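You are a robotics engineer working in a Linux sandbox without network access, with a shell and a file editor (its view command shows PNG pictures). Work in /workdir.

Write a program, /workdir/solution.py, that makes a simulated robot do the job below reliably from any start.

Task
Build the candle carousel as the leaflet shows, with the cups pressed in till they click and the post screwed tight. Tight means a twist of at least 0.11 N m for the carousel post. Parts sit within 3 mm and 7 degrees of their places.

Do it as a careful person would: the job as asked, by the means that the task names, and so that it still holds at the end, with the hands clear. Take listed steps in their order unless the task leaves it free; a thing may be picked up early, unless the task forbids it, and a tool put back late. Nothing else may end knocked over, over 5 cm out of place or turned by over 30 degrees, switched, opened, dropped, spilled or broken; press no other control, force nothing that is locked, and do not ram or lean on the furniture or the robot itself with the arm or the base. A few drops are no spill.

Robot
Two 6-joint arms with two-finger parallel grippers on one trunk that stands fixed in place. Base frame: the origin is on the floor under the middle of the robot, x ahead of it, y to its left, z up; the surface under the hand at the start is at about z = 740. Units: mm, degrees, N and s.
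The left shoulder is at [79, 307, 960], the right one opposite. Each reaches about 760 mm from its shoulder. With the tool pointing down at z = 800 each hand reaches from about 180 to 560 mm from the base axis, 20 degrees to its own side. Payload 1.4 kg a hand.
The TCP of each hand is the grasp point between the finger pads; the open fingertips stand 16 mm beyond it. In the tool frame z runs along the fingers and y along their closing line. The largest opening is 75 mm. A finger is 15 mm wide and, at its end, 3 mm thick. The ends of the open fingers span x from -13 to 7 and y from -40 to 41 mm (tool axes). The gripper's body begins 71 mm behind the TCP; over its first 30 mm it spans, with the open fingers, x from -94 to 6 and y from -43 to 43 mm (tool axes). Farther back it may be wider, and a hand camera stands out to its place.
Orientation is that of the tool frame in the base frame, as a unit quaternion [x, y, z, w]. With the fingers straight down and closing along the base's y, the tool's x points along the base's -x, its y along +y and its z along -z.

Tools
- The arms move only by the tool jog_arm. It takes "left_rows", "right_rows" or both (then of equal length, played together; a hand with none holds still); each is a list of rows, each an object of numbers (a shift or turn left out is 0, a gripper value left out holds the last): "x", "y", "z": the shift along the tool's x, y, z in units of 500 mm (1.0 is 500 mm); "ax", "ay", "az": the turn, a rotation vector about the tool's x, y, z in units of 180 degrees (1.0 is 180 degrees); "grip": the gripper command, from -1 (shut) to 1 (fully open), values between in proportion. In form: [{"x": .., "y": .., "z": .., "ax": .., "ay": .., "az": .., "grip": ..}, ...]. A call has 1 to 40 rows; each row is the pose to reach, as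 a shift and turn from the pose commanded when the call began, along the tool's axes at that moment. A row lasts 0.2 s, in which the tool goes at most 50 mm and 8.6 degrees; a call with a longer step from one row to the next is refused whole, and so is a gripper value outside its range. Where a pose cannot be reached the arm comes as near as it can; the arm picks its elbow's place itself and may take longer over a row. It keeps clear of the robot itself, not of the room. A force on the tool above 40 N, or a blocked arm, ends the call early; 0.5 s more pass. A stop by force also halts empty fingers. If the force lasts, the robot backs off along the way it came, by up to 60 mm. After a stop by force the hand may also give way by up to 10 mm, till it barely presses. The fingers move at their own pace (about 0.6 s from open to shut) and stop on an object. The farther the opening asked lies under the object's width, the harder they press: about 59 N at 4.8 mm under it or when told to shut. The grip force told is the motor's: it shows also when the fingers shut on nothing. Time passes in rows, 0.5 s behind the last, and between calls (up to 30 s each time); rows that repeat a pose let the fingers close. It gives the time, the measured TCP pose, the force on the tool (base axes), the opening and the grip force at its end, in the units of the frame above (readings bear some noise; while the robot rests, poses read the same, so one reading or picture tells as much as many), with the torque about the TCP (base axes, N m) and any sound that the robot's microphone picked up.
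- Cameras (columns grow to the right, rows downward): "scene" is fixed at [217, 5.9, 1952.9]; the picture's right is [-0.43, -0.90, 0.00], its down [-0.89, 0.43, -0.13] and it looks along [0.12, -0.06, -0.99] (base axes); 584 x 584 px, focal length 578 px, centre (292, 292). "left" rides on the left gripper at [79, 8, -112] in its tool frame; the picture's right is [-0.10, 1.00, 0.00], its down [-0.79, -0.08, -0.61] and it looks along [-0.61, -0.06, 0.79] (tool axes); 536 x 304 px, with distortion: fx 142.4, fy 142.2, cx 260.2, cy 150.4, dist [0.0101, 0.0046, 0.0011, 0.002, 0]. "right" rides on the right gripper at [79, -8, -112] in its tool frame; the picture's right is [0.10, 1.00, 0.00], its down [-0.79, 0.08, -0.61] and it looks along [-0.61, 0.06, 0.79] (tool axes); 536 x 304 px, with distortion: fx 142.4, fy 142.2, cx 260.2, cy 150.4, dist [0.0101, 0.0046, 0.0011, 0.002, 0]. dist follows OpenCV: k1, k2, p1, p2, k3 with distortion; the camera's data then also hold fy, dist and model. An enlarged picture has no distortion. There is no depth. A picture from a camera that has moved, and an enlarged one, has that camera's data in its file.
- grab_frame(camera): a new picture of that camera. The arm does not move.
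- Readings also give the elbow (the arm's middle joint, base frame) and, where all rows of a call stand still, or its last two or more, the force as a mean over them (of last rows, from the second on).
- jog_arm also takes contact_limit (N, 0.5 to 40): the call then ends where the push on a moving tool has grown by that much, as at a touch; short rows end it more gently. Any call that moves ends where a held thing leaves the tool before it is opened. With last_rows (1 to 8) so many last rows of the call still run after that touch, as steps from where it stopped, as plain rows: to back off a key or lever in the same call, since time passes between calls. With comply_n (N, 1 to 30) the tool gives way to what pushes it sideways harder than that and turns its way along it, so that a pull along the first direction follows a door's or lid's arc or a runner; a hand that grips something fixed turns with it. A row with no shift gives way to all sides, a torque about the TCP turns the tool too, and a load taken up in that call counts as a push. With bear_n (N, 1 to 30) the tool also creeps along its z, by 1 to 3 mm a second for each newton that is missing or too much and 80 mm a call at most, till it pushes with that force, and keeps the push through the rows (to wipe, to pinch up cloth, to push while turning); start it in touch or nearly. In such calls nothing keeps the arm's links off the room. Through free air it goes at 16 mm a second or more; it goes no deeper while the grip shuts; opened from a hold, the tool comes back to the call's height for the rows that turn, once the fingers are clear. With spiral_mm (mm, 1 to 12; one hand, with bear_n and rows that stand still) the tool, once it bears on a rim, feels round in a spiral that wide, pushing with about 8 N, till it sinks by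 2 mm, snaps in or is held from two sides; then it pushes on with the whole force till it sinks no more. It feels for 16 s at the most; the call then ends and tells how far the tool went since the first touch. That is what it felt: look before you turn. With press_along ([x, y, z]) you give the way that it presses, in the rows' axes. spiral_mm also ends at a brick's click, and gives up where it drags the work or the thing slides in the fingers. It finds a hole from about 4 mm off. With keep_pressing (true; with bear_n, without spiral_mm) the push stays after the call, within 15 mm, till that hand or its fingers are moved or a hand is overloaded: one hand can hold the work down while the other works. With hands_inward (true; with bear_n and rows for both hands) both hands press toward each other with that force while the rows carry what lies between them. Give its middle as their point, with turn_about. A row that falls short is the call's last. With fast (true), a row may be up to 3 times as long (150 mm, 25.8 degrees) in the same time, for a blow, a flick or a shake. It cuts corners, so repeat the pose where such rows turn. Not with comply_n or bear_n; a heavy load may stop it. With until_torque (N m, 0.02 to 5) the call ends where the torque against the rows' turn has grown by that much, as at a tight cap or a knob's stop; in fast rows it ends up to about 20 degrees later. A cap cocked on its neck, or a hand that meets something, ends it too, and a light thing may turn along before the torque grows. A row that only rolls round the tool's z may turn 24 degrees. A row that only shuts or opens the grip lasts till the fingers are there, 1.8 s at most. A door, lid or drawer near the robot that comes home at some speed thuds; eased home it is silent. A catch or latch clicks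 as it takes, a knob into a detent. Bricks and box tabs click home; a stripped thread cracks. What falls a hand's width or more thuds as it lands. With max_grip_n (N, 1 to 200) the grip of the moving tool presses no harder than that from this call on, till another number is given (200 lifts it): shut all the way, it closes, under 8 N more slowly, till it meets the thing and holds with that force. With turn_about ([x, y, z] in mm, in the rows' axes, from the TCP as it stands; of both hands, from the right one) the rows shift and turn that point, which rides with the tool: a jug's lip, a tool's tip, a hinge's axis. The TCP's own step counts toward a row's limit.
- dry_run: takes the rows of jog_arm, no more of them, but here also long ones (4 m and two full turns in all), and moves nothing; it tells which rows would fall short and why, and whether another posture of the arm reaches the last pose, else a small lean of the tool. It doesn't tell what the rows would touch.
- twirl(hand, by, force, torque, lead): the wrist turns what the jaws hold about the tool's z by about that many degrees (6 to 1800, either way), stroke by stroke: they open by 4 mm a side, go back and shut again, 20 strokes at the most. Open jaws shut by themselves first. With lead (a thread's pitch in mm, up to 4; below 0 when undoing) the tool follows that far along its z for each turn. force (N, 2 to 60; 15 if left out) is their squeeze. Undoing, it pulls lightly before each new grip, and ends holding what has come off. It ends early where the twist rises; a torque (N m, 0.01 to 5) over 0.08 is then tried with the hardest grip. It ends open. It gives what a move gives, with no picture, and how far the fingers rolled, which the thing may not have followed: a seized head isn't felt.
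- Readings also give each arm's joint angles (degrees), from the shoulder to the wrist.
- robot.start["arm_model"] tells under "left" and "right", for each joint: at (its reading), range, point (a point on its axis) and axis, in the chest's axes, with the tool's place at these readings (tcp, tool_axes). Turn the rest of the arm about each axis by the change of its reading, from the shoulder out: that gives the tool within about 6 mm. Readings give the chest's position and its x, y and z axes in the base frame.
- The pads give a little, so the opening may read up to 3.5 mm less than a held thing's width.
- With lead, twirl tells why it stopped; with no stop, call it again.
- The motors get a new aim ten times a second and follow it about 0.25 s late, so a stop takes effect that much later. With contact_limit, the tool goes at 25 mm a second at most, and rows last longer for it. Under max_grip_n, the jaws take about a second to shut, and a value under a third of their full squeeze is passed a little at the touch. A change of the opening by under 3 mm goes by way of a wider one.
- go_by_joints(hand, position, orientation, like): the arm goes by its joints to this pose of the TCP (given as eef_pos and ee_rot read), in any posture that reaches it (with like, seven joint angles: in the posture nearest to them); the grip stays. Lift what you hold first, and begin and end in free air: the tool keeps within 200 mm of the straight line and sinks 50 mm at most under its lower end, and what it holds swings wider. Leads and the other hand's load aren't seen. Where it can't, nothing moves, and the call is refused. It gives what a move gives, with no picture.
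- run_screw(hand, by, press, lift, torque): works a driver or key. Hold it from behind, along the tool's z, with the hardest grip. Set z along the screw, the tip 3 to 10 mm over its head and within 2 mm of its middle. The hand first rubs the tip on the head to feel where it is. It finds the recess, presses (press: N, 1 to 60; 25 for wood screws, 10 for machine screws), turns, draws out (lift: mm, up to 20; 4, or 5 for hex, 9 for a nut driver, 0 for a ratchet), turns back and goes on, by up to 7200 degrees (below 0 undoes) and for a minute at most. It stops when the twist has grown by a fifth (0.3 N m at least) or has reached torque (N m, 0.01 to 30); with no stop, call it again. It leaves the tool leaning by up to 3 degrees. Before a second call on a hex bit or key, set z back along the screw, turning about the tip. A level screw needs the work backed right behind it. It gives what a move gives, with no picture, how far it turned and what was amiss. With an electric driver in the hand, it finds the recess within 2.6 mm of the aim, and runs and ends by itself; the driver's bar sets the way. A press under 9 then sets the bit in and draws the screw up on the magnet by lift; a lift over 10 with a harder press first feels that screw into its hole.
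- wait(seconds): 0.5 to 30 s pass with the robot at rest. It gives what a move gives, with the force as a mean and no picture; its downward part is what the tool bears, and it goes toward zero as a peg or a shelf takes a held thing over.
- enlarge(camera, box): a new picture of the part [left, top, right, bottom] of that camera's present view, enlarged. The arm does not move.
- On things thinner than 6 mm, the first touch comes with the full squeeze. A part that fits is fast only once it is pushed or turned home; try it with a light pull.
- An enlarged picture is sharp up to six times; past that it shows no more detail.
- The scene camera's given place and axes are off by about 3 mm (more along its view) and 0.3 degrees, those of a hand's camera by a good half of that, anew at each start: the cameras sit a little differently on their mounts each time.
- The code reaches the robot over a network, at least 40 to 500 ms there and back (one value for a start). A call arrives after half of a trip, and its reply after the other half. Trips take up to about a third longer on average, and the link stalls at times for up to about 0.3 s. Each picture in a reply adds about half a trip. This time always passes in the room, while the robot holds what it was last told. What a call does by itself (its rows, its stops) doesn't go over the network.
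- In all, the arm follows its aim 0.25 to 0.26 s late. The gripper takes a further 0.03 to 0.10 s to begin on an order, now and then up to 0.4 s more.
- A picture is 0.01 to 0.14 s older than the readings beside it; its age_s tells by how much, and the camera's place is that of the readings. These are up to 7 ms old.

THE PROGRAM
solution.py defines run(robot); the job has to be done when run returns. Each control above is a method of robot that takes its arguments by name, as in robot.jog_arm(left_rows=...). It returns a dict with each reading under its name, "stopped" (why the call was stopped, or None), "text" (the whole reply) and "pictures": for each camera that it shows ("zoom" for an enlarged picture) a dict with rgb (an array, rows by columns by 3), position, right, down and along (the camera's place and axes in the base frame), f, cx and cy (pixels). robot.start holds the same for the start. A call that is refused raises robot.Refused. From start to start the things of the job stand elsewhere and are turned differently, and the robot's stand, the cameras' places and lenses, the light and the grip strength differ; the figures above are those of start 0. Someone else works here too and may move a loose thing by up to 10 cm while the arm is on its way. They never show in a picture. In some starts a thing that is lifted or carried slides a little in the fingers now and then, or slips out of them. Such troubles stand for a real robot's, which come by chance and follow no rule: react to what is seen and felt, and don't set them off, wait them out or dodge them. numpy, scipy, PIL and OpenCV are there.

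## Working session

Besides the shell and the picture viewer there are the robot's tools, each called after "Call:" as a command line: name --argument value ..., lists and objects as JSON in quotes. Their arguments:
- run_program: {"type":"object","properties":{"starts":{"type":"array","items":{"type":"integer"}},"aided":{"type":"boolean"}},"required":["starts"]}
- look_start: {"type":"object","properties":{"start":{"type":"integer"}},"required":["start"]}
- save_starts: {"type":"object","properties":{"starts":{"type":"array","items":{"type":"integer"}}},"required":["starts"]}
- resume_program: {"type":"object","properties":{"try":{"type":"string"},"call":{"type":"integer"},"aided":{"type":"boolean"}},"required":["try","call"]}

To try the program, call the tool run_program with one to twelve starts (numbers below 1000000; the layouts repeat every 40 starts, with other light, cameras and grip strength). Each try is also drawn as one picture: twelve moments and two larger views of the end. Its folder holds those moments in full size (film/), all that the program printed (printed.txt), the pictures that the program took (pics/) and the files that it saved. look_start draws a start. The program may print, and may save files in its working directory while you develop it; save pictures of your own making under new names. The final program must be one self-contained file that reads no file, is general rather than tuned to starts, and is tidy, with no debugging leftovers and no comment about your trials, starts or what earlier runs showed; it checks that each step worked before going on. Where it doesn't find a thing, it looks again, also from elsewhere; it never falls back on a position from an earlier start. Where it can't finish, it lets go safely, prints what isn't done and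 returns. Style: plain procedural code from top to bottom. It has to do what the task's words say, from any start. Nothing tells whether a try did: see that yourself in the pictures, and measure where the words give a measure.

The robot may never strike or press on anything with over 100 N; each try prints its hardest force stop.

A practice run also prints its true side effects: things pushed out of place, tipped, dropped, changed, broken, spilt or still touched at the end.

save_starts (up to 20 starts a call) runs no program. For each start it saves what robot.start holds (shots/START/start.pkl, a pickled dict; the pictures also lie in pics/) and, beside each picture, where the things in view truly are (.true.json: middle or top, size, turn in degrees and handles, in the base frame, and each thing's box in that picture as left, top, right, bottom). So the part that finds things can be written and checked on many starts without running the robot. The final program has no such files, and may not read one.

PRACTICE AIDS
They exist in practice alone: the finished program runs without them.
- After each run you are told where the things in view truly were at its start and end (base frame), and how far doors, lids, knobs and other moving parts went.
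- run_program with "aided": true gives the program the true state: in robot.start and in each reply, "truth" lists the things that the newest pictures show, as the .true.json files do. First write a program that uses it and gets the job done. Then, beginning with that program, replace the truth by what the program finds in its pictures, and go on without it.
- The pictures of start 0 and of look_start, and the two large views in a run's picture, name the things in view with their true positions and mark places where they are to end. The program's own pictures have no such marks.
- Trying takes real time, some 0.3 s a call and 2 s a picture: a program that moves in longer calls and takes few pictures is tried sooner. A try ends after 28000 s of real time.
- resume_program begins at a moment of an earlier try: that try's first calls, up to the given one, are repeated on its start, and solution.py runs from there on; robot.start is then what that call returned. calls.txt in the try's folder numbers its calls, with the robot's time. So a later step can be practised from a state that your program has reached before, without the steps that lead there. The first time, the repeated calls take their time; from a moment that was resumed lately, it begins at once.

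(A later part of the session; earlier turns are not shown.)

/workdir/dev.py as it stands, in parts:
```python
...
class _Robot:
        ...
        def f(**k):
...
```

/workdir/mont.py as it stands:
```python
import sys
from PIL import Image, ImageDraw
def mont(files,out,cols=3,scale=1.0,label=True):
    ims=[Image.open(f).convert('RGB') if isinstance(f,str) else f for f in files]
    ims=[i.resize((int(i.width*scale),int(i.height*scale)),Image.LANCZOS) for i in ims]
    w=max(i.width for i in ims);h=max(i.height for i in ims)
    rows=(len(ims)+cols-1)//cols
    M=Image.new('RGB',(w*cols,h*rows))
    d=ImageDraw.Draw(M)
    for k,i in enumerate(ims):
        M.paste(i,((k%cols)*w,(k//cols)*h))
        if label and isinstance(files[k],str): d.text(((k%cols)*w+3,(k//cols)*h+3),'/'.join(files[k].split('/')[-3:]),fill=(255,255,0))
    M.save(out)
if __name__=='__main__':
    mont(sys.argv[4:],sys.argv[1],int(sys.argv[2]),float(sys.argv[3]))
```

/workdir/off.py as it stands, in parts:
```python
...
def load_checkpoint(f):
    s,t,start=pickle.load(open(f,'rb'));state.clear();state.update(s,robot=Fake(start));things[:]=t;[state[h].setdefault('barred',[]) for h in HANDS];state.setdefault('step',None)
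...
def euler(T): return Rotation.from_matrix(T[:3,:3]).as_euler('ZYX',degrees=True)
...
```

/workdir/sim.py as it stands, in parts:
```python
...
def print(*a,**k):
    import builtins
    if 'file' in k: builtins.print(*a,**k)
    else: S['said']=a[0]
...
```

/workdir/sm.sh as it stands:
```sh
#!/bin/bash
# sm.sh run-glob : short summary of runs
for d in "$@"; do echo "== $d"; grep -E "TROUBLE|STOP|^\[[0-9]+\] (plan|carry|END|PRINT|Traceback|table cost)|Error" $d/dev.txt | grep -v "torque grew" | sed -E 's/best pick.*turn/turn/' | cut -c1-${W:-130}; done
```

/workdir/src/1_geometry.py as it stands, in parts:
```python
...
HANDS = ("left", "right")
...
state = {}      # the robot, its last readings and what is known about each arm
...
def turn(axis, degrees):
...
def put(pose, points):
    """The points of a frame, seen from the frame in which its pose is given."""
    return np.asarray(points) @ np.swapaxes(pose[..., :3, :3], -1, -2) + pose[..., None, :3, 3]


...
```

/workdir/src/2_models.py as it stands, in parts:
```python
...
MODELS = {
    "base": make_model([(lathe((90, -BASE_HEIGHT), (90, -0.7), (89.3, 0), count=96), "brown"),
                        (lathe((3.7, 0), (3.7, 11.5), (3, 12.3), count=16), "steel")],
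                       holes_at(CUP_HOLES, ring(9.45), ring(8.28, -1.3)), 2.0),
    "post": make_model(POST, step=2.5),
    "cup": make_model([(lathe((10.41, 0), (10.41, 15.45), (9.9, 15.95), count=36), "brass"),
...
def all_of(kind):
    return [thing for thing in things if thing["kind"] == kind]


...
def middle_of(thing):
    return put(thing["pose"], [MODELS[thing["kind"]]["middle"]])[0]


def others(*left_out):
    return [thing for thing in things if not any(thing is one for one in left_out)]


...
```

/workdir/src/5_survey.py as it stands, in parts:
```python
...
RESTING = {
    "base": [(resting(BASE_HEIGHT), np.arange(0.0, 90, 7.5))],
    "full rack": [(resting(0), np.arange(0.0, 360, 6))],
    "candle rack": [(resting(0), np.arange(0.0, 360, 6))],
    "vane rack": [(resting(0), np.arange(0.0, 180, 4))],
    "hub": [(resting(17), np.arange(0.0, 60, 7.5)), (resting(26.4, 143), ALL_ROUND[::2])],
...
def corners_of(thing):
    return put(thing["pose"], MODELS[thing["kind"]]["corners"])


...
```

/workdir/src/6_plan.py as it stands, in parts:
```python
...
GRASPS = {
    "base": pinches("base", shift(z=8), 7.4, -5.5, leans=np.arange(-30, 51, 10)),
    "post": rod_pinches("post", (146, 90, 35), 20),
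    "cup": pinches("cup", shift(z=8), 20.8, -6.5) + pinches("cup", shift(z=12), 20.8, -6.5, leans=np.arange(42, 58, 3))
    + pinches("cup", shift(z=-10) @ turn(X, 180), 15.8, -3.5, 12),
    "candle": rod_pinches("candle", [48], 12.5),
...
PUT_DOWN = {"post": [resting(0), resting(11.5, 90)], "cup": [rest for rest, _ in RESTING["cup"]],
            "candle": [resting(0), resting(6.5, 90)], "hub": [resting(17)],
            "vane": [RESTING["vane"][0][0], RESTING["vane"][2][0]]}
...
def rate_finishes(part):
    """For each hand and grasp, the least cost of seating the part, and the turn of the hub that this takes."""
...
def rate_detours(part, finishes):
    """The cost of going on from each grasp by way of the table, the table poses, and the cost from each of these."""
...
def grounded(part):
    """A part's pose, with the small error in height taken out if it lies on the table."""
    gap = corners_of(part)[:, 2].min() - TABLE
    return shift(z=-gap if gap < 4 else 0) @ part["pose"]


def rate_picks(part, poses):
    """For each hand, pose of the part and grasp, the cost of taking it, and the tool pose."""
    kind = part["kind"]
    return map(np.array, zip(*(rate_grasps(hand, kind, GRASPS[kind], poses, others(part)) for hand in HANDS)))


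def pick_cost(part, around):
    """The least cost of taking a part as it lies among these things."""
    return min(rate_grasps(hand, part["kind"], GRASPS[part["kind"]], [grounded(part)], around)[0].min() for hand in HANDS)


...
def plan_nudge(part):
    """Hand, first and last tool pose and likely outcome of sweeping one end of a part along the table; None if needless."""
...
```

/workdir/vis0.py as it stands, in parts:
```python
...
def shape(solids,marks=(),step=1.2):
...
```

```bash
cd /workdir && W=170 ./sm.sh runs/040_start45 | tail -50; cat e3.py; cat dev.py | head -150
```

```text
== runs/040_start45
[70] carry right [487.9  -27.79] [380. -60.] 180.0
[102] plan vane right 17 pick 33 onward 0 finish 0 turn 0.0 tilts 38 112
[133] plan post left 7 pick 9 onward 8 finish 8 turn 0.0 tilts 19 20
[279] plan cup left 5 pick 0 onward 5 finish 5 turn 0.0 tilts 1 0
[309] plan cup left 5 pick 0 onward 6 finish 6 turn 0.0 tilts 1 0
[320] STOP jog_arm stopped in row 18 (left hand): the held thing left the tool; the commanded pose is now the measured one
[320] TROUBLE the left arm was stopped: stopped in row 18 (left hand): the held thing left the tool; the commanded pose is now the measured one 
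[329] plan cup left 5 pick 3 onward 6 finish 6 turn 0.0 tilts 0 0
[341] TROUBLE forced drop of cup at [398.   4. 922.] tilt 24
[341] TROUBLE the left arm was stopped: the held thing left the tool 
[380] plan cup left 8 pick 20 onward 45 finish 58 turn 0 tilts 31 30
[412] plan cup left 3 pick 12 onward 10 finish 10 turn 0.0 tilts 20 20
[443] plan cup right 31 pick 9 onward 113 finish inf turn 0 tilts 15 100
[457] table cost 89.0 [341.26 121.26 756.1 ] 45.0 116.0
[467] plan cup left 13 pick 19 onward 72 finish inf turn 0 tilts 34 80
[479] table cost 52.0 [319.  121.  753.3] -45.0 45.0
[488] plan cup left 2 pick 11 onward 15 finish 15 turn 0.0 tilts 15 30
[518] plan candle left 6 pick 1 onward 4 finish 4 turn 0.0 tilts 10 10
[552] plan candle left 4 pick 4 onward 4 finish 4 turn 0.0 tilts 10 10
[636] plan candle left 4 pick 4 onward 6 finish 6 turn 0.0 tilts 10 10
[672] plan candle left 3 pick 6 onward 11 finish 11 turn 0.0 tilts 20 20
[715] plan hub right 7 pick 7 onward 7 finish 7 turn 0.0 tilts 20 20
[727] TROUBLE forced drop of hub at [ 445. -136.  992.] tilt 9
[727] TROUBLE the right arm was stopped: the held thing left the tool 
[910] TROUBLE a hub was not found 
[1007] TROUBLE a hub was not found 
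[1104] TROUBLE a hub was not found 
[1201] TROUBLE a hub was not found 
[1298] TROUBLE a hub was not found 
[1395] TROUBLE a hub was not found 
[1492] TROUBLE a hub was not found 
[1589] TROUBLE a hub was not found 
[1591] PRINT Not built in: 1 x hub, 6 x vane (a hub was not found).
[1591] END real 3982 s cpu 317 s rss 697
# forced drops, to practise the recovery
_R=np.random.default_rng();_D.update(drop=None,drops=0);_call=call;_pick=pick;_unclasp=unclasp
class _Cap(Exception): pass
def pick(hand,part,*a):
    p={'base':0,'post':.25,'hub':.3,'cup':.2,'candle':.2,'vane':.2}[part['kind']]
    _D['drop']=_R.uniform(25,420) if _R.random()<p and _D['drops']<5 and _D.get('last') is not part else None
    return _pick(hand,part,*a)
def unclasp(hand): _D['drop']=None;return _unclasp(hand)
def call(control,**k):
    if _tm.time()-_D['t0']>4800: raise _Cap()
    for hand in HANDS:
        rows=k.get(hand+'_rows')
        if control=='jog_arm' and rows and state[hand]['load'] and _D['drop'] is not None and 'x' in rows[0] and state[hand]['force'] is None:
            p=np.array([[r['x'],r['y'],r['z']] for r in rows])*500;d=np.cumsum(norm(np.diff(np.vstack([0*p[0],p]),axis=0),axis=1))
            if d[-1]<_D['drop']: _D['drop']-=d[-1];break
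            i=int(np.argmax(d>=_D['drop']));g=float(min(1,2*(opening_of(hand)+16)/75-1));_D['drop']=None;_D['drops']+=1;_D['last']=state[hand]['load']
            _call('jog_arm',**{hand+'_rows':(rows[:i]+[dict(r,grip=g) for r in (rows+rows[-1:]*3)[i:i+3]])[:40]})
            r=_call('jog_arm',**{hand+'_rows':[dict(grip=-1.)]});log('TROUBLE forced drop of',state[hand]['load']['kind'],'at',load_pose(hand)[:3,3].round(),'tilt %.0f'%tilt_of(load_pose(hand)))
            state['reading']=dict(r,stopped='the held thing left the tool');return state['reading']
    return _call(control,**k)


# ======== development hooks (not part of the solution)
import pickle as _pk, time as _tm, traceback as _tb, os as _os
np.set_printoptions(precision=2,suppress=True,linewidth=170)
_L=open('dev.txt','w');_D=dict(n=0,calls=0,truth={},rec=[],t0=_tm.time());_os.makedirs('ov',exist_ok=True)
def log(*a): print(f"[{_D['calls']}]",*a,file=_L,flush=True)
_print=print
def print(*a,**k):
    _print(*a,**k)
    if 'file' not in k: log('PRINT',*a)
class _Robot:
    def __init__(s,r): s.r=r;s.start=r.start;s.Refused=r.Refused;_D['truth0']=r.start.get('truth')
    def __getattr__(s,n):
        def f(**k):
            _D['calls']+=1;r=getattr(s.r,n)(**k)
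            if r.get('truth'): _D['truth']=r['truth']
            if r.get('stopped'): log('STOP',n,r['stopped'])
            t=r['text']
            if n!='enlarge':
                ex=[l for l in t.split('\n') if not any(l.startswith(x) for x in('time','left_','right_','chest','left joints','right joints'))]
                if ex: log('TEXT',n,' | '.join(ex)[:400])
            return r
        return f
_develop=develop
def develop(camera,raw):
    p=_develop(camera,raw);p['rgb']=raw['rgb'];p['id']=_D['calls'];p['cam']=camera
    _pk.dump({k:v for k,v in p.items() if k not in('shares','lab','rgb','hidden')}|dict(hidden=cv2.imencode('.png',p['hidden'])[1],things=[(t['kind'],t['pose']) for t in things],tone=state['table tone',camera],truth=_D['truth']),open(f"ov/{p['id']:04d}.pkl",'wb'))
    return p
def overlay(picture,items,name,around=()):
    im=picture['rgb'].copy()
    for model,pose in items:
        index,outline,_=visible_edges(model,pose,picture,around)
        for (u,v),o in zip(project(picture,put(pose,model['point'][index])),outline):
            im[int(v),int(u)]=(0,255,0) if o else (255,0,255)
    cv2.putText(im,name,(3,im.shape[0]-6),0,.5,(255,255,0));cv2.imwrite(f"ov/{name.split()[0]}.png",im[...,::-1])
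_recognise=recognise
def recognise(kind,picture,place,*a,**k):
    pose,q=_recognise(kind,picture,place,*a,**k);_D['n']+=1
    log('recognise',kind,'pic',picture['id'],place.round(),'q %.2f'%q,'' if pose is None else (put(pose,[MODELS[kind]['middle']])[0].round(1),Rotation.from_matrix(pose[:3,:3]).as_euler('ZYX',degrees=True).round()),'t%.0f'%(_tm.time()-_D['t0']))
    if pose is not None: overlay(picture,[(MODELS[kind],pose)],f"{picture['id']:04d}_{_D['n']}_{kind.replace(' ','')} {q:.2f}")
    return pose,q
_solve=solve_offsets
def solve_offsets(base):
    _solve(base);log('offsets',state['left']['offsets'],state['left']['root'].round(1),state['right']['offsets'],state['right']['root'].round(1),base['pose'][:2,3],'%.1f'%yaw_of(base['pose']))
_calcam=calibrate_camera
def calibrate_camera(hand):
    r=_calcam(hand);log('mount',hand,r,state[hand]['told mount'][:3,3],state[hand]['mount'][:3,3]);return r
_NAMES={'base':'carousel base','candle':'small red candle','hub':'rotor hub','vane':'rotor vane','cup':'candle cup','post':'carousel post'}
def dump_things(truth=None):
    for t in things:
        m=middle_of(t);o=''
        c=[x for x in (truth or _D['truth0'] or []) if x['name']==_NAMES.get(t['kind'],t['kind'])]
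        if c: x=min(c,key=lambda x:norm(m-x['centre']));o=f"err {m-x['centre']} true yaw {x['yaw']} tilt {x['tilt']}"
        log('THING',t['kind'],m.round(1),Rotation.from_matrix(t['pose'][:3,:3]).as_euler('ZYX',degrees=True).round(),'done' if t['done'] else '',o)
def checkpoint(name): _pk.dump(({k:v for k,v in state.items() if k!='robot'},things,state['robot'].start),open(f"cp{_D['calls']}.pkl",'wb'));log('CHECKPOINT',name,'t %.0f'%state['reading']['time'],'real %.0f'%(_tm.time()-_D['t0']))
_survey=survey
def survey():
    r=_survey();dump_things();log('table',state['table'].ravel());checkpoint('survey');return r
_fit=fit
def _watch(f,*a,**k):
    global fit
    best=[]
    def g(m,gu,p,*x,**kk):
        r=_fit(m,gu,p,*x,**kk);best.append((r[1],r[0],p,m));return r
    fit=g
    try: return f(*a,**k),best,None
    except Trouble as e: return None,best,e
    finally: fit=_fit
_find=find
def find(thing,picture,*a,**k):
    old=thing['pose'];pose,q=_find(thing,picture,*a,**k);_D['n']+=1;kind=thing['kind'].replace(' ','')
    log('see',kind,'q %.2f'%q,'at',pose[:3,3].round(1),Rotation.from_matrix(pose[:3,:3]).as_euler('ZYX',degrees=True).round(1),'d',(pose-old)[:3,3].round(1),'rot %.1f'%norm(as_step(inv(old)@pose)[3:]))
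    overlay(picture,[(MODELS[thing['kind']],pose)],f"{picture['id']:04d}_{_D['n']}_{kind} {q:.2f}",others(thing));return pose,q
_sight_load=sight_load
def sight_load(hand):
    a=state[hand];old=a['in hand'];r,best,e=_watch(_sight_load,hand)
    if best:
        q,pose,p,m=max([best[0]]+[(b[0]-.03,*b[1:]) for b in best[1:]],key=lambda b:b[0]);_D['n']+=1
        log('load',a['load']['kind'],'q %.2f first %.2f'%(q,best[0][0]),'change',as_step(shift(z=-10)@a['in hand']@inv(old)@shift(z=10)).round(1),'w',opening_of(hand));overlay(p,[(m,pose)],f"{p['id']:04d}_{_D['n']}_load {q:.2f}")
    if e: raise e
    return r
_follow=follow
def follow(hand,path,*a,**k):
    q0=joints_of(hand);s0=state[hand]['slack'].copy();r=_follow(hand,path,*a,**k);path=[q0,*path]
    _D['rec'].append((hand,q0,np.array(path[-1]),s0,state[hand]['slack'].copy(),joints_of(hand),_D['calls'],len(path)));_pk.dump(_D['rec'],open('moves.pkl','wb'))
    if _D.get('moves'): log('MOVE want',path[-1]-q0,'miss',joints_of(hand)-path[-1],'mm',(tool_of(hand)-tool_at(hand,path[-1]))[:3,3])
    return r
def resume(robot,f):
    s,t,start=_pk.load(open(f,'rb'));state.clear();state.update(s,robot=robot,reading=robot.start if 'left_eef_pos' in robot.start else s['reading']);things[:]=t;robot.start=start
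    for h in HANDS: state[h].setdefault('push',np.zeros(6));state[h].setdefault('force',None)
    for t in things:
        for k,v in dict(failures=0,seat=None,unsure=False,moves=0,views=[],fast=t['done'] and t['kind'] in('post','cup')).items(): t.setdefault(k,v)
    for h in HANDS: state[h].setdefault('top',None);state[h].setdefault('barred',[])
    for k,v in {'step':None,'hub turns':0,'clicks':0,'carried for':[],'last trouble':'','part':things[0]}.items(): state.setdefault(k,v)
    things[0]['done']=True
    state.setdefault('table seen',np.array([[200.,state['table'][0,1]],[state['table'][1,0]-100,state['table'][1,1]]]))
    _D['calls']=int(f.split('cp')[-1][:-4])
def rd(hand,tag=''):
    r=state['reading'];log('READ',tag,tool_of(hand)[:3,3],'F',r[hand+'_contact_force'],'T',r[hand+'_torque'],'w',r[hand+'_grip_width'],r[hand+'_grasp_force'])
_run=run
def run(robot):
    robot=_Robot(robot)
    try: globals().get('experiment',_run)(robot)
    except Exception: log(_tb.format_exc());_print(_tb.format_exc()[-600:])
    log('END real %.0f s cpu %.0f s'%(_tm.time()-_D['t0'],_tm.process_time()),'rss',__import__('resource').getrusage(0).ru_maxrss//1000)
```

```bash
cd /workdir && cat off.py; cat ed.py; W=170 ./sm.sh runs/040_start44 | tail -42; ls runs/040_start44/cp* | tail -20
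```

```text
"""offline harness: loads the sources without run()"""
import glob,pickle,json,time,os,sys
for _f in sorted(glob.glob('/workdir/src/[0-9]*.py')): exec(compile(open(_f).read(),_f,'exec'))
np.set_printoptions(precision=2,suppress=True,linewidth=170)
class Fake:
    def __init__(s,start): s.start=start
def set_joints(hand,q):
    q=q-state[hand]['offsets'];state['reading']=dict(state['reading']);state['reading'][hand+'_joint angles']=np.insert(q,2,0);state['reading'][hand+'_eef_pos']=tool_at(hand,q)[:3,3]
def fake_start(n):
    set_up(Fake(pickle.load(open(f'/workdir/shots/{n}/start.pkl','rb'))))
    for h in HANDS: set_joints(h,joints_for(h, shift(300, 390 * SIDE[h], 1060) @ pointing(20 * SIDE[h], 20)))
def load_checkpoint(f):
    s,t,start=pickle.load(open(f,'rb'));state.clear();state.update(s,robot=Fake(start));things[:]=t;[state[h].setdefault('barred',[]) for h in HANDS];state.setdefault('step',None)
def load_pic(run,i,set_things=True):
    p=pickle.load(open(f'{run}/ov/{i:04d}.pkl','rb'));L=sorted(glob.glob(f'{run}/ov/*.pkl'));k=L.index(f'{run}/ov/{i:04d}.pkl')-len(L);rgb=cv2.imread(sorted(glob.glob(f'{run}/pics/*_zoom.png'),key=lambda f:int(os.path.basename(f).split('_')[0]))[k])[...,::-1].copy()
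    state['table tone',p['cam']]=p['tone'];p['rgb']=rgb;p['hidden']=cv2.imdecode(p['hidden'],0);p['shares']=colour_shares(p['cam'],rgb)
    p['lab']=cv2.GaussianBlur(cv2.cvtColor(rgb.astype(np.float32)/255,cv2.COLOR_RGB2Lab),(0,0),0.8)
    p.setdefault('screens',p.get('fingers',[])+[ConvexHull(SHELF['solids'][0][0]-[12,0,0]).equations])
    if set_things: things.clear();[add_thing(*t) for t in p['things']]
    return p
from PIL import Image
from mont import mont
def draw(picture,items,k=1,around=()):
    im=cv2.resize(picture['rgb'],None,fx=k,fy=k,interpolation=cv2.INTER_CUBIC)
    for model,pose in items:
        index,outline,_=visible_edges(model,pose,picture,around)
        for (u,v),o in zip(project(picture,put(pose,model['point'][index]))*k,outline): im[int(v),int(u)]=(0,255,0) if o else (255,0,255)
    return Image.fromarray(im)
def euler(T): return Rotation.from_matrix(T[:3,:3]).as_euler('ZYX',degrees=True)
def log(*a): print(*a)
def sub(f,old,new):
    f='/workdir/src/'+f if '/' not in f else f
    s=open(f).read();assert s.count(old)==1,(f,old,s.count(old));open(f,'w').write(s.replace(old,new))
def between(f,a,b,new):
    f='/workdir/src/'+f if '/' not in f else f
    s=open(f).read();assert s.count(a)==1,(f,a,s.count(a));i=s.index(a);j=s.index(b,i+1) if b else len(s);open(f,'w').write(s[:i]+new+s[j:])
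[486] plan cup right 2 pick 9 onward 12 finish 12 turn 0.0 tilts 16 30
[512] plan candle left 5 pick 0 onward 3 finish 3 turn 0.0 tilts 1 0
[544] plan candle left 5 pick 0 onward 6 finish 6 turn 0.0 tilts 0 0
[580] plan candle left 5 pick 0 onward 27 finish inf turn 0 tilts 1 0
[591] table cost 2.0 [280.  40. 740.] -135.0 0.0
[600] plan candle right 6 pick 1 onward 1 finish 1 turn 0.0 tilts 10 10
[615] TROUBLE forced drop of candle at [426.  65. 864.] tilt 21
[615] TROUBLE the right arm was stopped: the held thing left the tool 
[620] plan candle right 3 pick 11 onward 5 finish 5 turn 0.0 tilts 7 20
[625] TROUBLE the candle is not where it was seen 
[642] plan candle left 21 pick 8 onward 32 finish 32 turn 0.0 tilts 30 30
[670] plan candle right 5 pick 3 onward 2 finish 2 turn 0.0 tilts 0 0
[702] plan hub right 3 pick 3 onward 12 finish 12 turn 0.0 tilts 21 20
[736] plan vane right 58 pick 12 onward 42 finish 42 turn 0.0 tilts 21 55
[749] TROUBLE forced drop of vane at [ 513. -298.  874.] tilt 43
[749] TROUBLE the right arm was stopped: the held thing left the tool 
[753] plan vane right 58 pick 12 onward 42 finish 42 turn 0.0 tilts 21 55
[784] plan vane right 58 pick 9 onward 52 finish 52 turn 60.0 tilts 21 55
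[798] plan vane right 58 pick 9 onward 41 finish 41 turn 0.0 tilts 21 55
[829] plan vane right 45 pick 4 onward 90 finish inf turn 0 tilts 5 77
[840] table cost 69.0 [307.68  63.47 748.2 ] 140.0 77.0
[851] plan vane right 58 pick 9 onward 52 finish 52 turn 60.0 tilts 20 55
[867] plan vane right 58 pick 9 onward 41 finish 41 turn 0.0 tilts 20 55
[899] plan vane right 67 pick 5 onward 28 finish 28 turn 0.0 tilts 13 12
[932] plan vane right 12 pick 2 onward 88 finish 182 turn 0 tilts 5 75
[943] table cost 64.0 [248.17  74.87 746.2 ] -0.0 77.0
[945] TROUBLE forced drop of vane at [ 495. -512.  930.] tilt 65
[945] TROUBLE the right arm was stopped: the held thing left the tool 
[955] TROUBLE no way was found to take the vane to its place 
[958] plan vane right 54 pick 85 onward 91 finish inf turn 0 tilts 10 85
[965] TROUBLE the vane is not where it was seen 
[970] plan vane left 99 pick 83 onward 96 finish inf turn 0 tilts 10 77
[979] TROUBLE something is in the way of the left hand 
[986] TROUBLE no way was found to take the vane to its place 
[990] TROUBLE no way was found to take the vane to its place 
[1004] plan vane left 99 pick 47 onward 96 finish inf turn 0 tilts 10 77
[1013] TROUBLE something is in the way of the left hand 
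[1019] plan vane left 99 pick 103 onward 96 finish inf turn 0 tilts 10 77
[1026] TROUBLE something is in the way of the left hand 
[1033] TROUBLE no way was found to take the vane to its place 
[1035] PRINT Not built in: 2 x vane (no way was found to take the vane to its place).
[1035] END real 3212 s cpu 359 s rss 442
runs/040_start44/cp63.pkl
runs/040_start44/cp667.pkl
runs/040_start44/cp700.pkl
runs/040_start44/cp734.pkl
runs/040_start44/cp750.pkl
runs/040_start44/cp78.pkl
runs/040_start44/cp782.pkl
runs/040_start44/cp798.pkl
runs/040_start44/cp826.pkl
runs/040_start44/cp848.pkl
runs/040_start44/cp867.pkl
runs/040_start44/cp895.pkl
runs/040_start44/cp91.pkl
runs/040_start44/cp929.pkl
runs/040_start44/cp946.pkl
runs/040_start44/cp956.pkl
runs/040_start44/cp968.pkl
runs/040_start44/cp982.pkl
runs/040_start44/cp987.pkl
runs/040_start44/cp991.pkl
```

```bash
cd /workdir && cat src/1_geometry.py; sed -n 1,157p src/2_models.py
```

```text
"""Build the candle carousel: post, four cups, four candles, hub and six vanes.

Poses are 4x4 matrices in the base frame; units are mm, degrees and N.
"""
import cv2
import numpy as np
from numpy.linalg import inv, norm
from scipy.optimize import least_squares
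from scipy.sparse.csgraph import dijkstra
from scipy.spatial import ConvexHull
from scipy.spatial.transform import Rotation

TABLE = 740.0
HANDS = ("left", "right")
SIDE = {"left": 1.0, "right": -1.0}
X, Y, Z = 0, 1, 2

state = {}      # the robot, its last readings and what is known about each arm
things = []     # everything found on the table
dice = np.random.default_rng(0)


class Trouble(Exception):
    """A step did not work out."""


# ---------------------------------------------------------------- geometry

def shift(x=0.0, y=0.0, z=0.0):
    xyz = np.stack(np.broadcast_arrays(x, y, z), -1)
    pose = np.tile(np.eye(4), xyz.shape[:-1] + (1, 1))
    pose[..., :3, 3] = xyz
    return pose


def turn(axis, degrees):
    angle = np.radians(degrees)
    i, j = (axis + 1) % 3, (axis + 2) % 3
    pose = np.tile(np.eye(4), np.shape(angle) + (1, 1))
    pose[..., i, i] = pose[..., j, j] = np.cos(angle)
    pose[..., j, i] = np.sin(angle)
    pose[..., i, j] = -np.sin(angle)
    return pose


def pose_of(rotation, position):
    pose = shift(*position)
    pose[:3, :3] = rotation
    return pose


def put(pose, points):
    """The points of a frame, seen from the frame in which its pose is given."""
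    return np.asarray(points) @ np.swapaxes(pose[..., :3, :3], -1, -2) + pose[..., None, :3, 3]


def as_step(pose):
    """A pose as shift and rotation vector."""
    return np.r_[pose[:3, 3], Rotation.from_matrix(pose[:3, :3]).as_rotvec(degrees=True)]


def from_step(step):
    return pose_of(Rotation.from_rotvec(step[3:], degrees=True).as_matrix(), step[:3])


def yaw_of(pose):
    return np.degrees(np.arctan2(pose[..., 1, 0], pose[..., 0, 0]))


def tilt_of(pose):
    return np.degrees(np.arccos(np.clip(pose[..., 2, 2], -1, 1)))


def raised(tools, height):
    """Tool poses this far back on their way down, which is as steep as the gap between the fingers allows."""
    closing = tools[..., :3, Y]
    way = np.eye(3)[Z] - closing * closing[..., Z:]
    return shift(*np.moveaxis(way * height / (norm(way, axis=-1, keepdims=True) + 1e-9), -1, 0)) @ tools


def wrap(degrees, period=360.0):
    return (degrees + period / 2) % period - period / 2


def grid(*axes):
    """All combinations of the given values, as one flat array for each."""
    return [a.ravel() for a in np.meshgrid(*axes, indexing="ij")]


# ---------------------------------------------------------------- kinematics

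JOINT_LOW = np.array([-148.0, -88, 2, -88, 2, -118])
JOINT_HIGH = np.array([173.0, 118, 175, 88, 178, 118])
UPPER_ARM, FOREARM, ELBOW_OFFSET, WRIST = 264.0, 245.0, 60.0, 74.0
FLANGE = shift(166.3, 0, -44) @ turn(Y, 90)


def arm_root(hand):
    return shift(60, 300 * SIDE[hand], 960) @ shift(*state[hand]["root"])


def links(hand, joints):
    """The frames of upper arm, forearm, wrist and tool."""
    s = SIDE[hand]
    q = np.moveaxis(np.asarray(joints, float), -1, 0)
    upper = arm_root(hand) @ turn(Z, -s * q[0]) @ shift(20) @ turn(Y, q[1])
    fore = upper @ shift(z=UPPER_ARM) @ turn(Y, q[2] - 90)
    wrist = fore @ shift(FOREARM, 0, ELBOW_OFFSET) @ turn(Y, q[3])
    tool = wrist @ shift(WRIST) @ turn(Z, s * (q[4] - 90)) @ turn(X, -s * q[5]) @ FLANGE
    return upper, fore, wrist, tool


def pointing(azimuth, lean):
    """The tool turned this way about the vertical, its fingers leaning forward from straight down."""
    return turn(Z, azimuth) @ turn(Y, 180 - lean)


def tool_at(hand, joints):
    return links(hand, joints)[3]


def joints_for(hand, tool):
    """Joint angles for tool poses; NaN where the arm is too short."""
    s = SIDE[hand]
    centre = inv(arm_root(hand)) @ tool @ inv(FLANGE)
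    bearing = np.degrees(np.arctan2(centre[..., 1, 3], centre[..., 0, 3]))
    m = turn(Z, -bearing) @ centre
    pitch = np.arctan2(-m[..., 2, 0], m[..., 0, 0])
    out = m[..., 0, 3] - 20 - WRIST * np.cos(pitch)
    up = m[..., 2, 3] + WRIST * np.sin(pitch)
    fore = np.hypot(FOREARM, ELBOW_OFFSET)
    cosine = (out ** 2 + up ** 2 - UPPER_ARM ** 2 - fore ** 2) / (2 * UPPER_ARM * fore)
    bend = np.arccos(np.where(abs(cosine) < 1, cosine, np.nan))
    shoulder = np.arctan2(out, up) - np.arctan2(fore * np.sin(bend), UPPER_ARM + fore * np.cos(bend))
    elbow = bend + np.arctan2(ELBOW_OFFSET, FOREARM)
    swing = np.arcsin(np.clip(m[..., 1, 0], -1, 1))
    roll = np.arctan2(-m[..., 1, 2], m[..., 1, 1])
    return np.degrees(np.stack([-s * np.radians(bearing), shoulder, elbow, pitch - shoulder - elbow + np.pi / 2,
                                np.pi / 2 + s * swing, -s * roll], -1))


# ---------------------------------------------------------------- shapes of the things

def ring(radius, z=0.0, count=24):
    angle = np.arange(count) * 2 * np.pi / count
    return np.c_[radius * np.cos(angle), radius * np.sin(angle), np.full(count, z)]


def lathe(*profile, count=24):
    return np.vstack([ring(radius, z, count) for radius, z in profile])


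def oblong(half_x, half_y, z=0.0):
    return np.array([[half_x, half_y, z], [-half_x, half_y, z], [-half_x, -half_y, z], [half_x, -half_y, z]], float)


def slab(xs, ys, zs):
    return np.column_stack(grid(xs, ys, zs)).astype(float)


def make_model(solids, holes=(), step=1.2):
    """A shape of convex solids (corners, colour) and holes in the first one, with points sampled along all edges.

    A hole is its outline on top and, if it is chamfered, the outline below the chamfer.
    """
    edges, planes = [], []
    for number, (corners, _) in enumerate(solids):
        hull = ConvexHull(corners)
        planes.append(np.unique(hull.equations.round(5), axis=0))
        for face, (vertices, neighbours) in enumerate(zip(hull.simplices, hull.neighbors)):
            for k, other in enumerate(neighbours):
                first, second = hull.equations[[face, other], :3]
                if other > face and first @ second < 0.99999:
                    edges.append(np.r_[corners[np.delete(vertices, k)].ravel(), first, second, number])
    for hole in holes:
        for outline in hole:
            for start, end, top in zip(outline, np.roll(outline, -1, 0), hole[0]):
                facing = np.array([0, 0, 1.0]) if np.all(start == top) else np.cross(top - start, end - start)
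                edges.append(np.r_[start, end, np.tile(facing / norm(facing), 2), -1])
    edges = np.array(edges)
    length = norm(edges[:, 3:6] - edges[:, :3], axis=1)
    count = np.maximum(1, np.round(length / step)).astype(int)
    where = np.concatenate([(np.arange(n) + 0.5) / n for n in count])[:, None]
    each = np.repeat(edges, count, 0)
    span = each[:, 3:6] - each[:, :3]
    corners = np.vstack([solid[0] for solid in solids])
    middle = (corners.min(0) + corners.max(0)) / 2
    return dict(solids=solids, holes=holes, planes=planes, corners=corners, middle=middle,
                radius=norm(corners - middle, axis=1).max(), point=each[:, :3] + where * span,
                along=span / norm(span, axis=1, keepdims=True), first=each[:, 6:9], second=each[:, 9:12],
                solid=each[:, 12].astype(int), length=np.repeat(length / count, count))


def vane_solids():
    """Block, peg and pitched blade; the origin is under the block, x runs along the blade."""
    block = np.vstack([oblong(7.35, 5.35, z) for z in (0, 18)]
                      + [oblong(a, b, z) for z in (0.65, 17.35) for a, b in ((8, 5.35), (7.35, 6))])
    peg = np.vstack([oblong(6, 3.5), oblong(6, 3.5, -10.5), oblong(4.8, 2.3, -12)])
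    arc = np.radians([0, 22, 44, 66, 88, 105])
    half = np.vstack([[8, 5.2], np.c_[60 + 12 * np.cos(arc), 6.4 + 12 * np.sin(arc)]])
    blade = [(x, side * y, z) for x, y in half for side in (-1, 1) for z in (-1.2, 1.2)]
    return [(block, "wood"), (peg, "wood"), (put(BLADE, blade), "white")]


def finger_solids(opening):
    """The two fingers in the tool frame, each as a tip and a root."""
    tip = slab((-6, 4.7), (0.25, 2.5), [16]), slab((-8, 6.3), (0.25, 3), [14])
    middle = slab((-29, 6.3), (0.7, 7.4), [-12])
    root = slab((-75, 6.2), (2.3, 26), [-55])
    return [(np.vstack(part) * [1, side, 1] + [0, side * opening / 2, 0], "dark")
            for part in ((*tip, middle), (middle, root)) for side in (-1, 1)]


def holes_at(seats, *outlines):
    return [[put(seat, outline) for outline in outlines] for seat in seats]


def moved(solids, pose):
    return [(put(pose, corners), colour) for corners, colour in solids]


BLADE = shift(z=11) @ turn(X, 35)
BASE_HEIGHT = 20.0
CUP_HOLES = turn(Z, 90.0 * np.arange(4)) @ shift(62.2)
SOCKETS = turn(Z, 60.0 * np.arange(6)) @ shift(32)
DROOP = shift(0.7, 0, 0.3) @ turn(Y, 5)      # how a vane hangs in its socket
RACKED_CANDLES = shift(40.0 * np.arange(4) - 90, 0, 8)
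RACKED_POST = shift(85, 0, 8)
RACK_END = 149.6                             # half the length of the vanes' rack
RACK_SLOTS = 50.0 * np.arange(6) - 125

CANDLE = [(lathe((6.25, 0), (6.25, 65), (1.5, 74)), "red")]
POST = [(lathe((10, 14.5), (10, 159), (8, 161)), "wood"), (lathe((12.3, 0), (13, 0.7), (13, 12.5), (11, 14.5)), "brass"),
        (lathe((3, 161), (3, 193), (2, 194), count=12), "steel")]
CANDLE_RACK = [(slab((-114.6, 114.6), (-29.8, 29.8), (0, 27.6)), "wood")]
RACK_HOLES = holes_at(RACKED_CANDLES, ring(8.1, 19.6)) + holes_at([RACKED_POST], ring(14.8, 19.6))
MODELS = {
    "base": make_model([(lathe((90, -BASE_HEIGHT), (90, -0.7), (89.3, 0), count=96), "brown"),
                        (lathe((3.7, 0), (3.7, 11.5), (3, 12.3), count=16), "steel")],
                       holes_at(CUP_HOLES, ring(9.45), ring(8.28, -1.3)), 2.0),
    "post": make_model(POST, step=2.5),
    "cup": make_model([(lathe((10.41, 0), (10.41, 15.45), (9.9, 15.95), count=36), "brass"),
                       (lathe((17.9, 0), (17.9, -0.8), (10.3, -6), count=48), "brass"),
                       (lathe((7.9, -6), (7.9, -11), (7, -12)), "brass")], [[ring(8.23, 15.95), ring(6.77, 14.1)]]),
    "candle": make_model(CANDLE),
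    "hub": make_model([(lathe((44, -17), (44, 0), count=48), "brown"), (lathe((11, 0), (11, 24), (8, 27)), "brown")],
                      holes_at(SOCKETS, oblong(7.45, 4.95), oblong(6.2, 3.65, -1.3))),
    "vane": make_model(vane_solids()),
    "candle rack": make_model(CANDLE_RACK, RACK_HOLES, 3),
    "full rack": make_model(CANDLE_RACK + moved(POST, RACKED_POST)
                            + [solid for seat in RACKED_CANDLES for solid in moved(CANDLE, seat)], RACK_HOLES, 3),
    "vane rack": make_model([(slab((-RACK_END, RACK_END), (-19.8, 19.8), (0, 25.6)), "wood")],
                            holes_at(shift(RACK_SLOTS, 0, 25.6), oblong(4.2, 6.6)), 3),
    "carousel": make_model([(lathe((90, -BASE_HEIGHT), (82, 85)), "brown"), (lathe((106, 164), (106, 208)), "white")],
                           step=30),
    "leaflet": make_model([(np.vstack([slab((0, 300), (-215, 215), [0]), slab((150, 160), (-215, 215), [265])]),
                            "white")], step=8),
}


def add_thing(kind, pose, on=None):
    """A thing is done when it sits in its seat, and fast when it is screwed or clicked in."""
    things.append(dict(kind=kind, pose=pose, on=on, seat=None, done=False, fast=False, unsure=False,
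                       moves=0, failures=0, views=[]))
    return things[-1]


def all_of(kind):
    return [thing for thing in things if thing["kind"] == kind]


def with_riders(thing):
    """A thing and all that it carries."""
    return [thing] + [rider for other in things if other["on"] is thing for rider in with_riders(other)]


def relocate(thing, pose):
    change = pose @ inv(thing["pose"])
    for rider in with_riders(thing):
        rider["pose"] = change @ rider["pose"]


def root_of(thing):
    return root_of(thing["on"]) if thing["on"] else thing


def middle_of(thing):
    return put(thing["pose"], [MODELS[thing["kind"]]["middle"]])[0]


def others(*left_out):
    return [thing for thing in things if not any(thing is one for one in left_out)]


def apart_from(thing):
    return others(*with_riders(thing)) if thing else things
```

```bash
cd /workdir && cat > /tmp/t44.py <<'E'
exec(open('/workdir/off.py').read())
load_checkpoint('/workdir/runs/040_start44/cp956.pkl')
for t in things:
    if not t['done'] or t['kind'] in('base','hub'): print(t['kind'],middle_of(t).round(),euler(t['pose']).round(),t['moves'],t['failures'],t['unsure'])
print(state['table seen'],state['hub turns'])
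for v in all_of('vane'):
    if v['done']: continue
    t0=time.time()
    picks,tools=rate_picks(v,[grounded(v)]);picks=picks[:,0]
    fin,turns=rate_finishes(v)
    det=rate_detours(v,fin)[0]
    print(middle_of(v).round(),'pick cost',pick_cost(v,others(v)),'alone',pick_cost(v,[]),time.time()-t0)
    for s,k in zip(*np.nonzero(np.isfinite(picks))): print('  ',HANDS[s],k,GRASPS['vane'][k][1],'%.0f %.0f %.0f'%(picks[s,k],fin[s,k],det[s,k]))
    t0=time.time();print('nudge',plan_nudge(v) is not None,time.time()-t0, corners_of(v)[:,2].min())
E
python /tmp/t44.py
```

```text
base [406. -94. 756.] [78. -0.  0.] 0 0 False
leaflet [ 719. -164.  872.] [6. 0. 0.] 0 0 False
candle rack [416. 181. 753.] [-101.    0.   -0.] 0 0 False
vane rack [ 378. -414.  752.] [89.  0. -0.] 0 0 False
hub [406. -95. 946.] [106.  -0.  -0.] 0 0 False
vane [197.  -7. 752.] [107.  -4. -76.] 0 2 False
vane [ 428. -571.  752.] [-164.   -9.   91.] 0 2 False
[[ 120. -732.]
 [ 808.  528.]] 0
[197.  -7. 752.] pick cost 80.08319982038319 alone 80.08319982038319 3.5566184520721436
   right 54 16 80 inf 91
   right 55 16 134 inf 90
nudge False 0.0262143611907959 741.6505920574348
[ 428. -571.  752.] pick cost 1.804910675842416 alone 1.804910675842416 4.039554595947266
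   right 34 16 16 inf inf
   right 35 16 8 inf inf
   right 36 16 15 inf inf
   right 37 16 25 inf inf
   right 105 31 2 inf inf
   right 106 31 9 inf inf
   right 107 31 30 inf inf
   right 108 31 65 inf inf
nudge False 0.015624761581420898 740.3281392751235
```

```bash
cd /workdir; cat > /tmp/t44.py <<'E'
exec(open('/workdir/off.py').read())
load_checkpoint('/workdir/runs/040_start44/cp956.pkl')
PUT_DOWN['vane']=[RESTING["vane"][k][0] for k in (0,2,1)]
v=[v for v in all_of('vane') if not v['done']][1]
t0=time.time()
picks,tools=rate_picks(v,[grounded(v)]);picks=picks[:,0]
fin,turns=rate_finishes(v)
det,poses,onward=rate_detours(v,fin)
print(time.time()-t0)
for s,k in zip(*np.nonzero(np.isfinite(picks))): print('  ',HANDS[s],k,GRASPS['vane'][k][1],'%.0f %.0f %.0f'%(picks[s,k],fin[s,k],det[s,k]))
E=np.array([euler(p) for p in poses]);key=E[:,2].round()
for r in sorted(set(key)): 
    m=key==r;i=np.flatnonzero(m)[onward[m].argmin()];print(r,m.sum(),np.isfinite(onward[m]).sum(),onward[i],poses[i][:3,3],E[i])
reach,_=rate_picks(v,poses)
m=key==90
print('grasps usable on way 1',[(HANDS[s],k,round(reach[s][m][:,k].min()),fin[s,k].round(),det[s,k].round()) for s in (0,1) for k in range(reach.shape[2]) if reach[s][m][:,k].min()<100])
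E
python /tmp/t44.py
```

```text
4.8506481647491455
   right 34 16 16 inf 252
   right 35 16 8 inf 258
   right 36 16 15 inf 264
   right 37 16 25 inf 274
   right 105 31 2 inf 249
   right 106 31 9 inf 256
   right 107 31 30 inf 277
   right 108 31 65 inf 313
-131.0 108 104 70.04390044969757 [389.5  349.01 757.1 ] [ 100.   -8. -131.]
-125.0 108 104 70.04390044969757 [389.82 349.13 756.1 ] [ 100.   -8. -125.]
-77.0 108 104 60.043900449697574 [390.58 349.55 746.2 ] [100.   -4.2 -76.9]
-25.0 108 104 70.04390044969757 [387.75 348.87 752.  ] [100.   0. -25.]
90.0 108 100 220.401438605331 [380.31 347.9  747.  ] [100.   -8.3  90. ]
144.0 84 75 171.37126457470887 [308.35  66.43 758.5 ] [160.    6.7 144.5]
145.0 24 23 172.06491477593326 [302.    57.55 758.5 ] [140.    6.7 144.5]
grasps usable on way 1 [('left', 29, 9, np.float64(inf), np.float64(212.0)), ('left', 30, 6, np.float64(inf), np.float64(223.0)), ('left', 31, 4, np.float64(inf), np.float64(237.0)), ('left', 32, 3, np.float64(inf), np.float64(250.0)), ('left', 33, 3, np.float64(inf), np.float64(249.0)), ('left', 34, 3, np.float64(inf), np.float64(250.0)), ('left', 35, 6, np.float64(inf), np.float64(253.0)), ('left', 36, 13, np.float64(inf), np.float64(260.0)), ('left', 37, 23, np.float64(inf), np.float64(270.0)), ('left', 49, 1, np.float64(inf), np.float64(249.0)), ('left', 50, 0, np.float64(inf), np.float64(248.0)), ('left', 51, 7, np.float64(inf), np.float64(255.0)), ('left', 52, 28, np.float64(inf), np.float64(276.0)), ('left', 53, 64, np.float64(inf), np.float64(312.0)), ('left', 73, 3, np.float64(inf), np.float64(248.0)), ('left', 74, 4, np.float64(inf), np.float64(250.0)), ('left', 75, 9, np.float64(inf), np.float64(211.0)), ('left', 76, 18, np.float64(inf), np.float64(206.0)), ('left', 77, 29, np.float64(inf), np.float64(201.0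)), ('left', 78, 45, np.float64(inf), np.float64(199.0)), ('left', 79, 64, np.float64(inf), np.float64(198.0)), ('left', 104, 1, np.float64(inf), np.float64(249.0)), ('left', 105, 0, np.float64(inf), np.float64(246.0)), ('left', 106, 7, np.float64(inf), np.float64(253.0)), ('left', 107, 28, np.float64(inf), np.float64(277.0)), ('left', 108, 63, np.float64(inf), np.float64(312.0)), ('right', 29, 10, np.float64(inf), np.float64(214.0)), ('right', 30, 6, np.float64(inf), np.float64(226.0)), ('right', 31, 4, np.float64(inf), np.float64(240.0)), ('right', 32, 3, np.float64(inf), np.float64(254.0)), ('right', 33, 2, np.float64(inf), np.float64(252.0)), ('right', 34, 3, np.float64(inf), np.float64(252.0)), ('right', 35, 6, np.float64(inf), np.float64(258.0)), ('right', 36, 13, np.float64(inf), np.float64(264.0)), ('right', 37, 22, np.float64(inf), np.float64(274.0)), ('right', 49, 1, np.float64(inf), np.float64(249.0)), ('right', 50, 0, np.float64(inf), np.float64(249.0)), ('right', 51, 7, np.float64(inf), np.float64(256.0)), ('right', 52, 31, np.float64(inf), np.float64(278.0)), ('right', 53, 67, np.float64(inf), np.float64(314.0)), ('right', 73, 3, np.float64(inf), np.float64(248.0)), ('right', 74, 5, np.float64(inf), np.float64(250.0)), ('right', 75, 10, np.float64(inf), np.float64(210.0)), ('right', 76, 19, np.float64(inf), np.float64(206.0)), ('right', 77, 33, np.float64(inf), np.float64(203.0)), ('right', 78, 49, np.float64(inf), np.float64(202.0)), ('right', 79, 68, np.float64(inf), np.float64(199.0)), ('right', 104, 1, np.float64(inf), np.float64(249.0)), ('right', 105, 0, np.float64(inf), np.float64(249.0)), ('right', 106, 7, np.float64(inf), np.float64(256.0)), ('right', 107, 28, np.float64(inf), np.float64(277.0)), ('right', 108, 64, np.float64(inf), np.float64(313.0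))]
```

```bash
cd /workdir && cat > /tmp/t45.py <<'E'
exec(open('/workdir/off.py').read())
M=MODELS['vane'];vols=[];cs=[]
for c,_ in M['solids']:
    h=ConvexHull(c);p=c[h.simplices];o=c.mean(0);v=abs(np.linalg.det(p-o))/6;vols.append(v.sum());cs.append((v[:,None]*(p.sum(1)+o)/4).sum(0)/v.sum())
print(vols,cs)
for dens in ((1,1,1),(1,1,1.8),(1,1,0.6)):
    w=np.array(vols)*dens;com=(w[:,None]*cs).sum(0)/w.sum();print('com',com)
    out=[]
    for roll in range(-180,180,5):
        R=turn(Y,np.arange(-30,30,.25))@turn(X,roll)
        h=put(R,[com])[:,0,2]-put(R,M['corners'])[...,2].min(1)
        out.append('%d:%.1f(%.0f)'%(roll,h.min(),np.arange(-30,30,.25)[h.argmin()]))
    print(' '.join(out))
E
python /tmp/t45.py
```

```text
[np.float64(3418.594666666666), np.float64(976.6799999999994), np.float64(3890.7351195395872)] [array([0., 0., 9.]), array([ 0.  , -0.  , -5.82]), array([45.02, -0.  , 11.  ])]
com [21.14 -0.    8.19]
-180:11.7(-4) -175:12.4(-4) -170:13.2(-5) -165:13.7(-6) -160:14.1(-6) -155:14.4(-7) -150:14.7(-7) -145:14.8(-8) -140:14.8(-8) -135:14.7(-8) -130:14.5(-8) -125:14.3(-8) -120:13.9(-8) -115:13.5(-9) -110:13.0(-9) -105:12.4(-9) -100:11.7(-9) -95:11.0(-8) -90:10.1(-8) -85:10.0(-7) -80:9.8(-5) -75:9.8(-3) -70:10.1(-1) -65:10.5(2) -60:11.0(5) -55:11.4(8) -50:11.8(10) -45:12.0(12) -40:12.4(14) -35:12.8(16) -30:13.5(16) -25:14.1(16) -20:14.8(15) -15:15.4(14) -10:15.9(14) -5:16.3(12) 0:16.6(11) 5:17.1(10) 10:17.4(9) 15:17.6(8) 20:17.7(7) 25:17.7(6) 30:17.5(4) 35:17.1(2) 40:16.7(1) 45:16.1(-0) 50:15.5(-2) 55:14.9(-3) 60:14.2(-4) 65:13.5(-5) 70:12.7(-6) 75:11.8(-8) 80:11.2(-8) 85:10.7(-8) 90:10.1(-8) 95:10.3(-7) 100:10.4(-6) 105:10.4(-4) 110:10.4(-3) 115:10.2(-2) 120:10.0(-0) 125:9.9(1) 130:9.8(3) 135:9.6(4) 140:9.5(6) 145:9.5(7) 150:9.7(6) 155:10.1(4) 160:10.4(3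) 165:10.7(1) 170:11.1(-1) 175:11.5(-2)
com [27.66 -0.    8.96]
-180:11.4(-4) -175:12.2(-4) -170:13.0(-5) -165:13.6(-6) -160:14.1(-6) -155:14.5(-7) -150:14.8(-7) -145:15.0(-8) -140:15.1(-8) -135:15.1(-8) -130:14.9(-8) -125:14.8(-8) -120:14.5(-8) -115:14.2(-9) -110:13.7(-9) -105:13.2(-9) -100:12.6(-9) -95:11.9(-8) -90:11.1(-8) -85:10.8(-7) -80:10.5(-5) -75:10.3(-3) -70:10.4(-1) -65:10.6(2) -60:10.8(5) -55:11.0(8) -50:11.1(10) -45:11.2(12) -40:11.4(14) -35:11.6(16) -30:12.3(16) -25:13.0(16) -20:13.7(15) -15:14.5(14) -10:15.1(14) -5:15.6(12) 0:16.1(11) 5:16.7(10) 10:17.1(9) 15:17.5(8) 20:17.7(7) 25:17.8(6) 30:17.7(4) 35:17.5(2) 40:17.1(1) 45:16.7(-0) 50:16.2(-2) 55:15.6(-3) 60:15.1(-4) 65:14.4(-5) 70:13.7(-6) 75:12.8(-8) 80:12.2(-8) 85:11.7(-8) 90:11.1(-8) 95:11.1(-7) 100:10.9(-6) 105:10.7(-4) 110:10.5(-3) 115:10.1(-2) 120:9.7(-0) 125:9.3(1) 130:8.9(3) 135:8.6(4) 140:8.3(6) 145:8.1(7) 150:8.4(6) 155:8.9(4) 160:9.4(3) 165:9.9(1) 170:10.4(-1) 175:11.0(-2)
com [15.62 -0.    7.54]
-180:12.0(-4) -175:12.7(-4) -170:13.3(-5) -165:13.7(-6) -160:14.1(-6) -155:14.4(-7) -150:14.5(-7) -145:14.6(-8) -140:14.5(-8) -135:14.4(-8) -130:14.1(-8) -125:13.8(-8) -120:13.4(-8) -115:13.0(-9) -110:12.4(-9) -105:11.7(-9) -100:11.0(-9) -95:10.2(-8) -90:9.3(-8) -85:9.3(-7) -80:9.2(-5) -75:9.3(-3) -70:9.8(-1) -65:10.5(2) -60:11.2(5) -55:11.8(8) -50:12.3(10) -45:12.8(12) -40:13.3(14) -35:13.7(16) -30:14.5(16) -25:15.0(16) -20:15.6(15) -15:16.1(14) -10:16.6(14) -5:16.9(12) 0:17.1(11) 5:17.4(10) 10:17.7(9) 15:17.8(8) 20:17.7(7) 25:17.6(5) 30:17.3(4) 35:16.8(2) 40:16.3(1) 45:15.6(-0) 50:14.9(-2) 55:14.2(-3) 60:13.5(-4) 65:12.7(-5) 70:11.8(-6) 75:10.9(-8) 80:10.3(-8) 85:9.8(-8) 90:9.3(-8) 95:9.7(-7) 100:10.0(-6) 105:10.1(-4) 110:10.3(-3) 115:10.3(-2) 120:10.3(-0) 125:10.4(1) 130:10.5(3) 135:10.5(4) 140:10.6(6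) 145:10.6(6) 150:10.8(6) 155:11.1(4) 160:11.3(2) 165:11.4(1) 170:11.6(-1) 175:11.9(-2)
```

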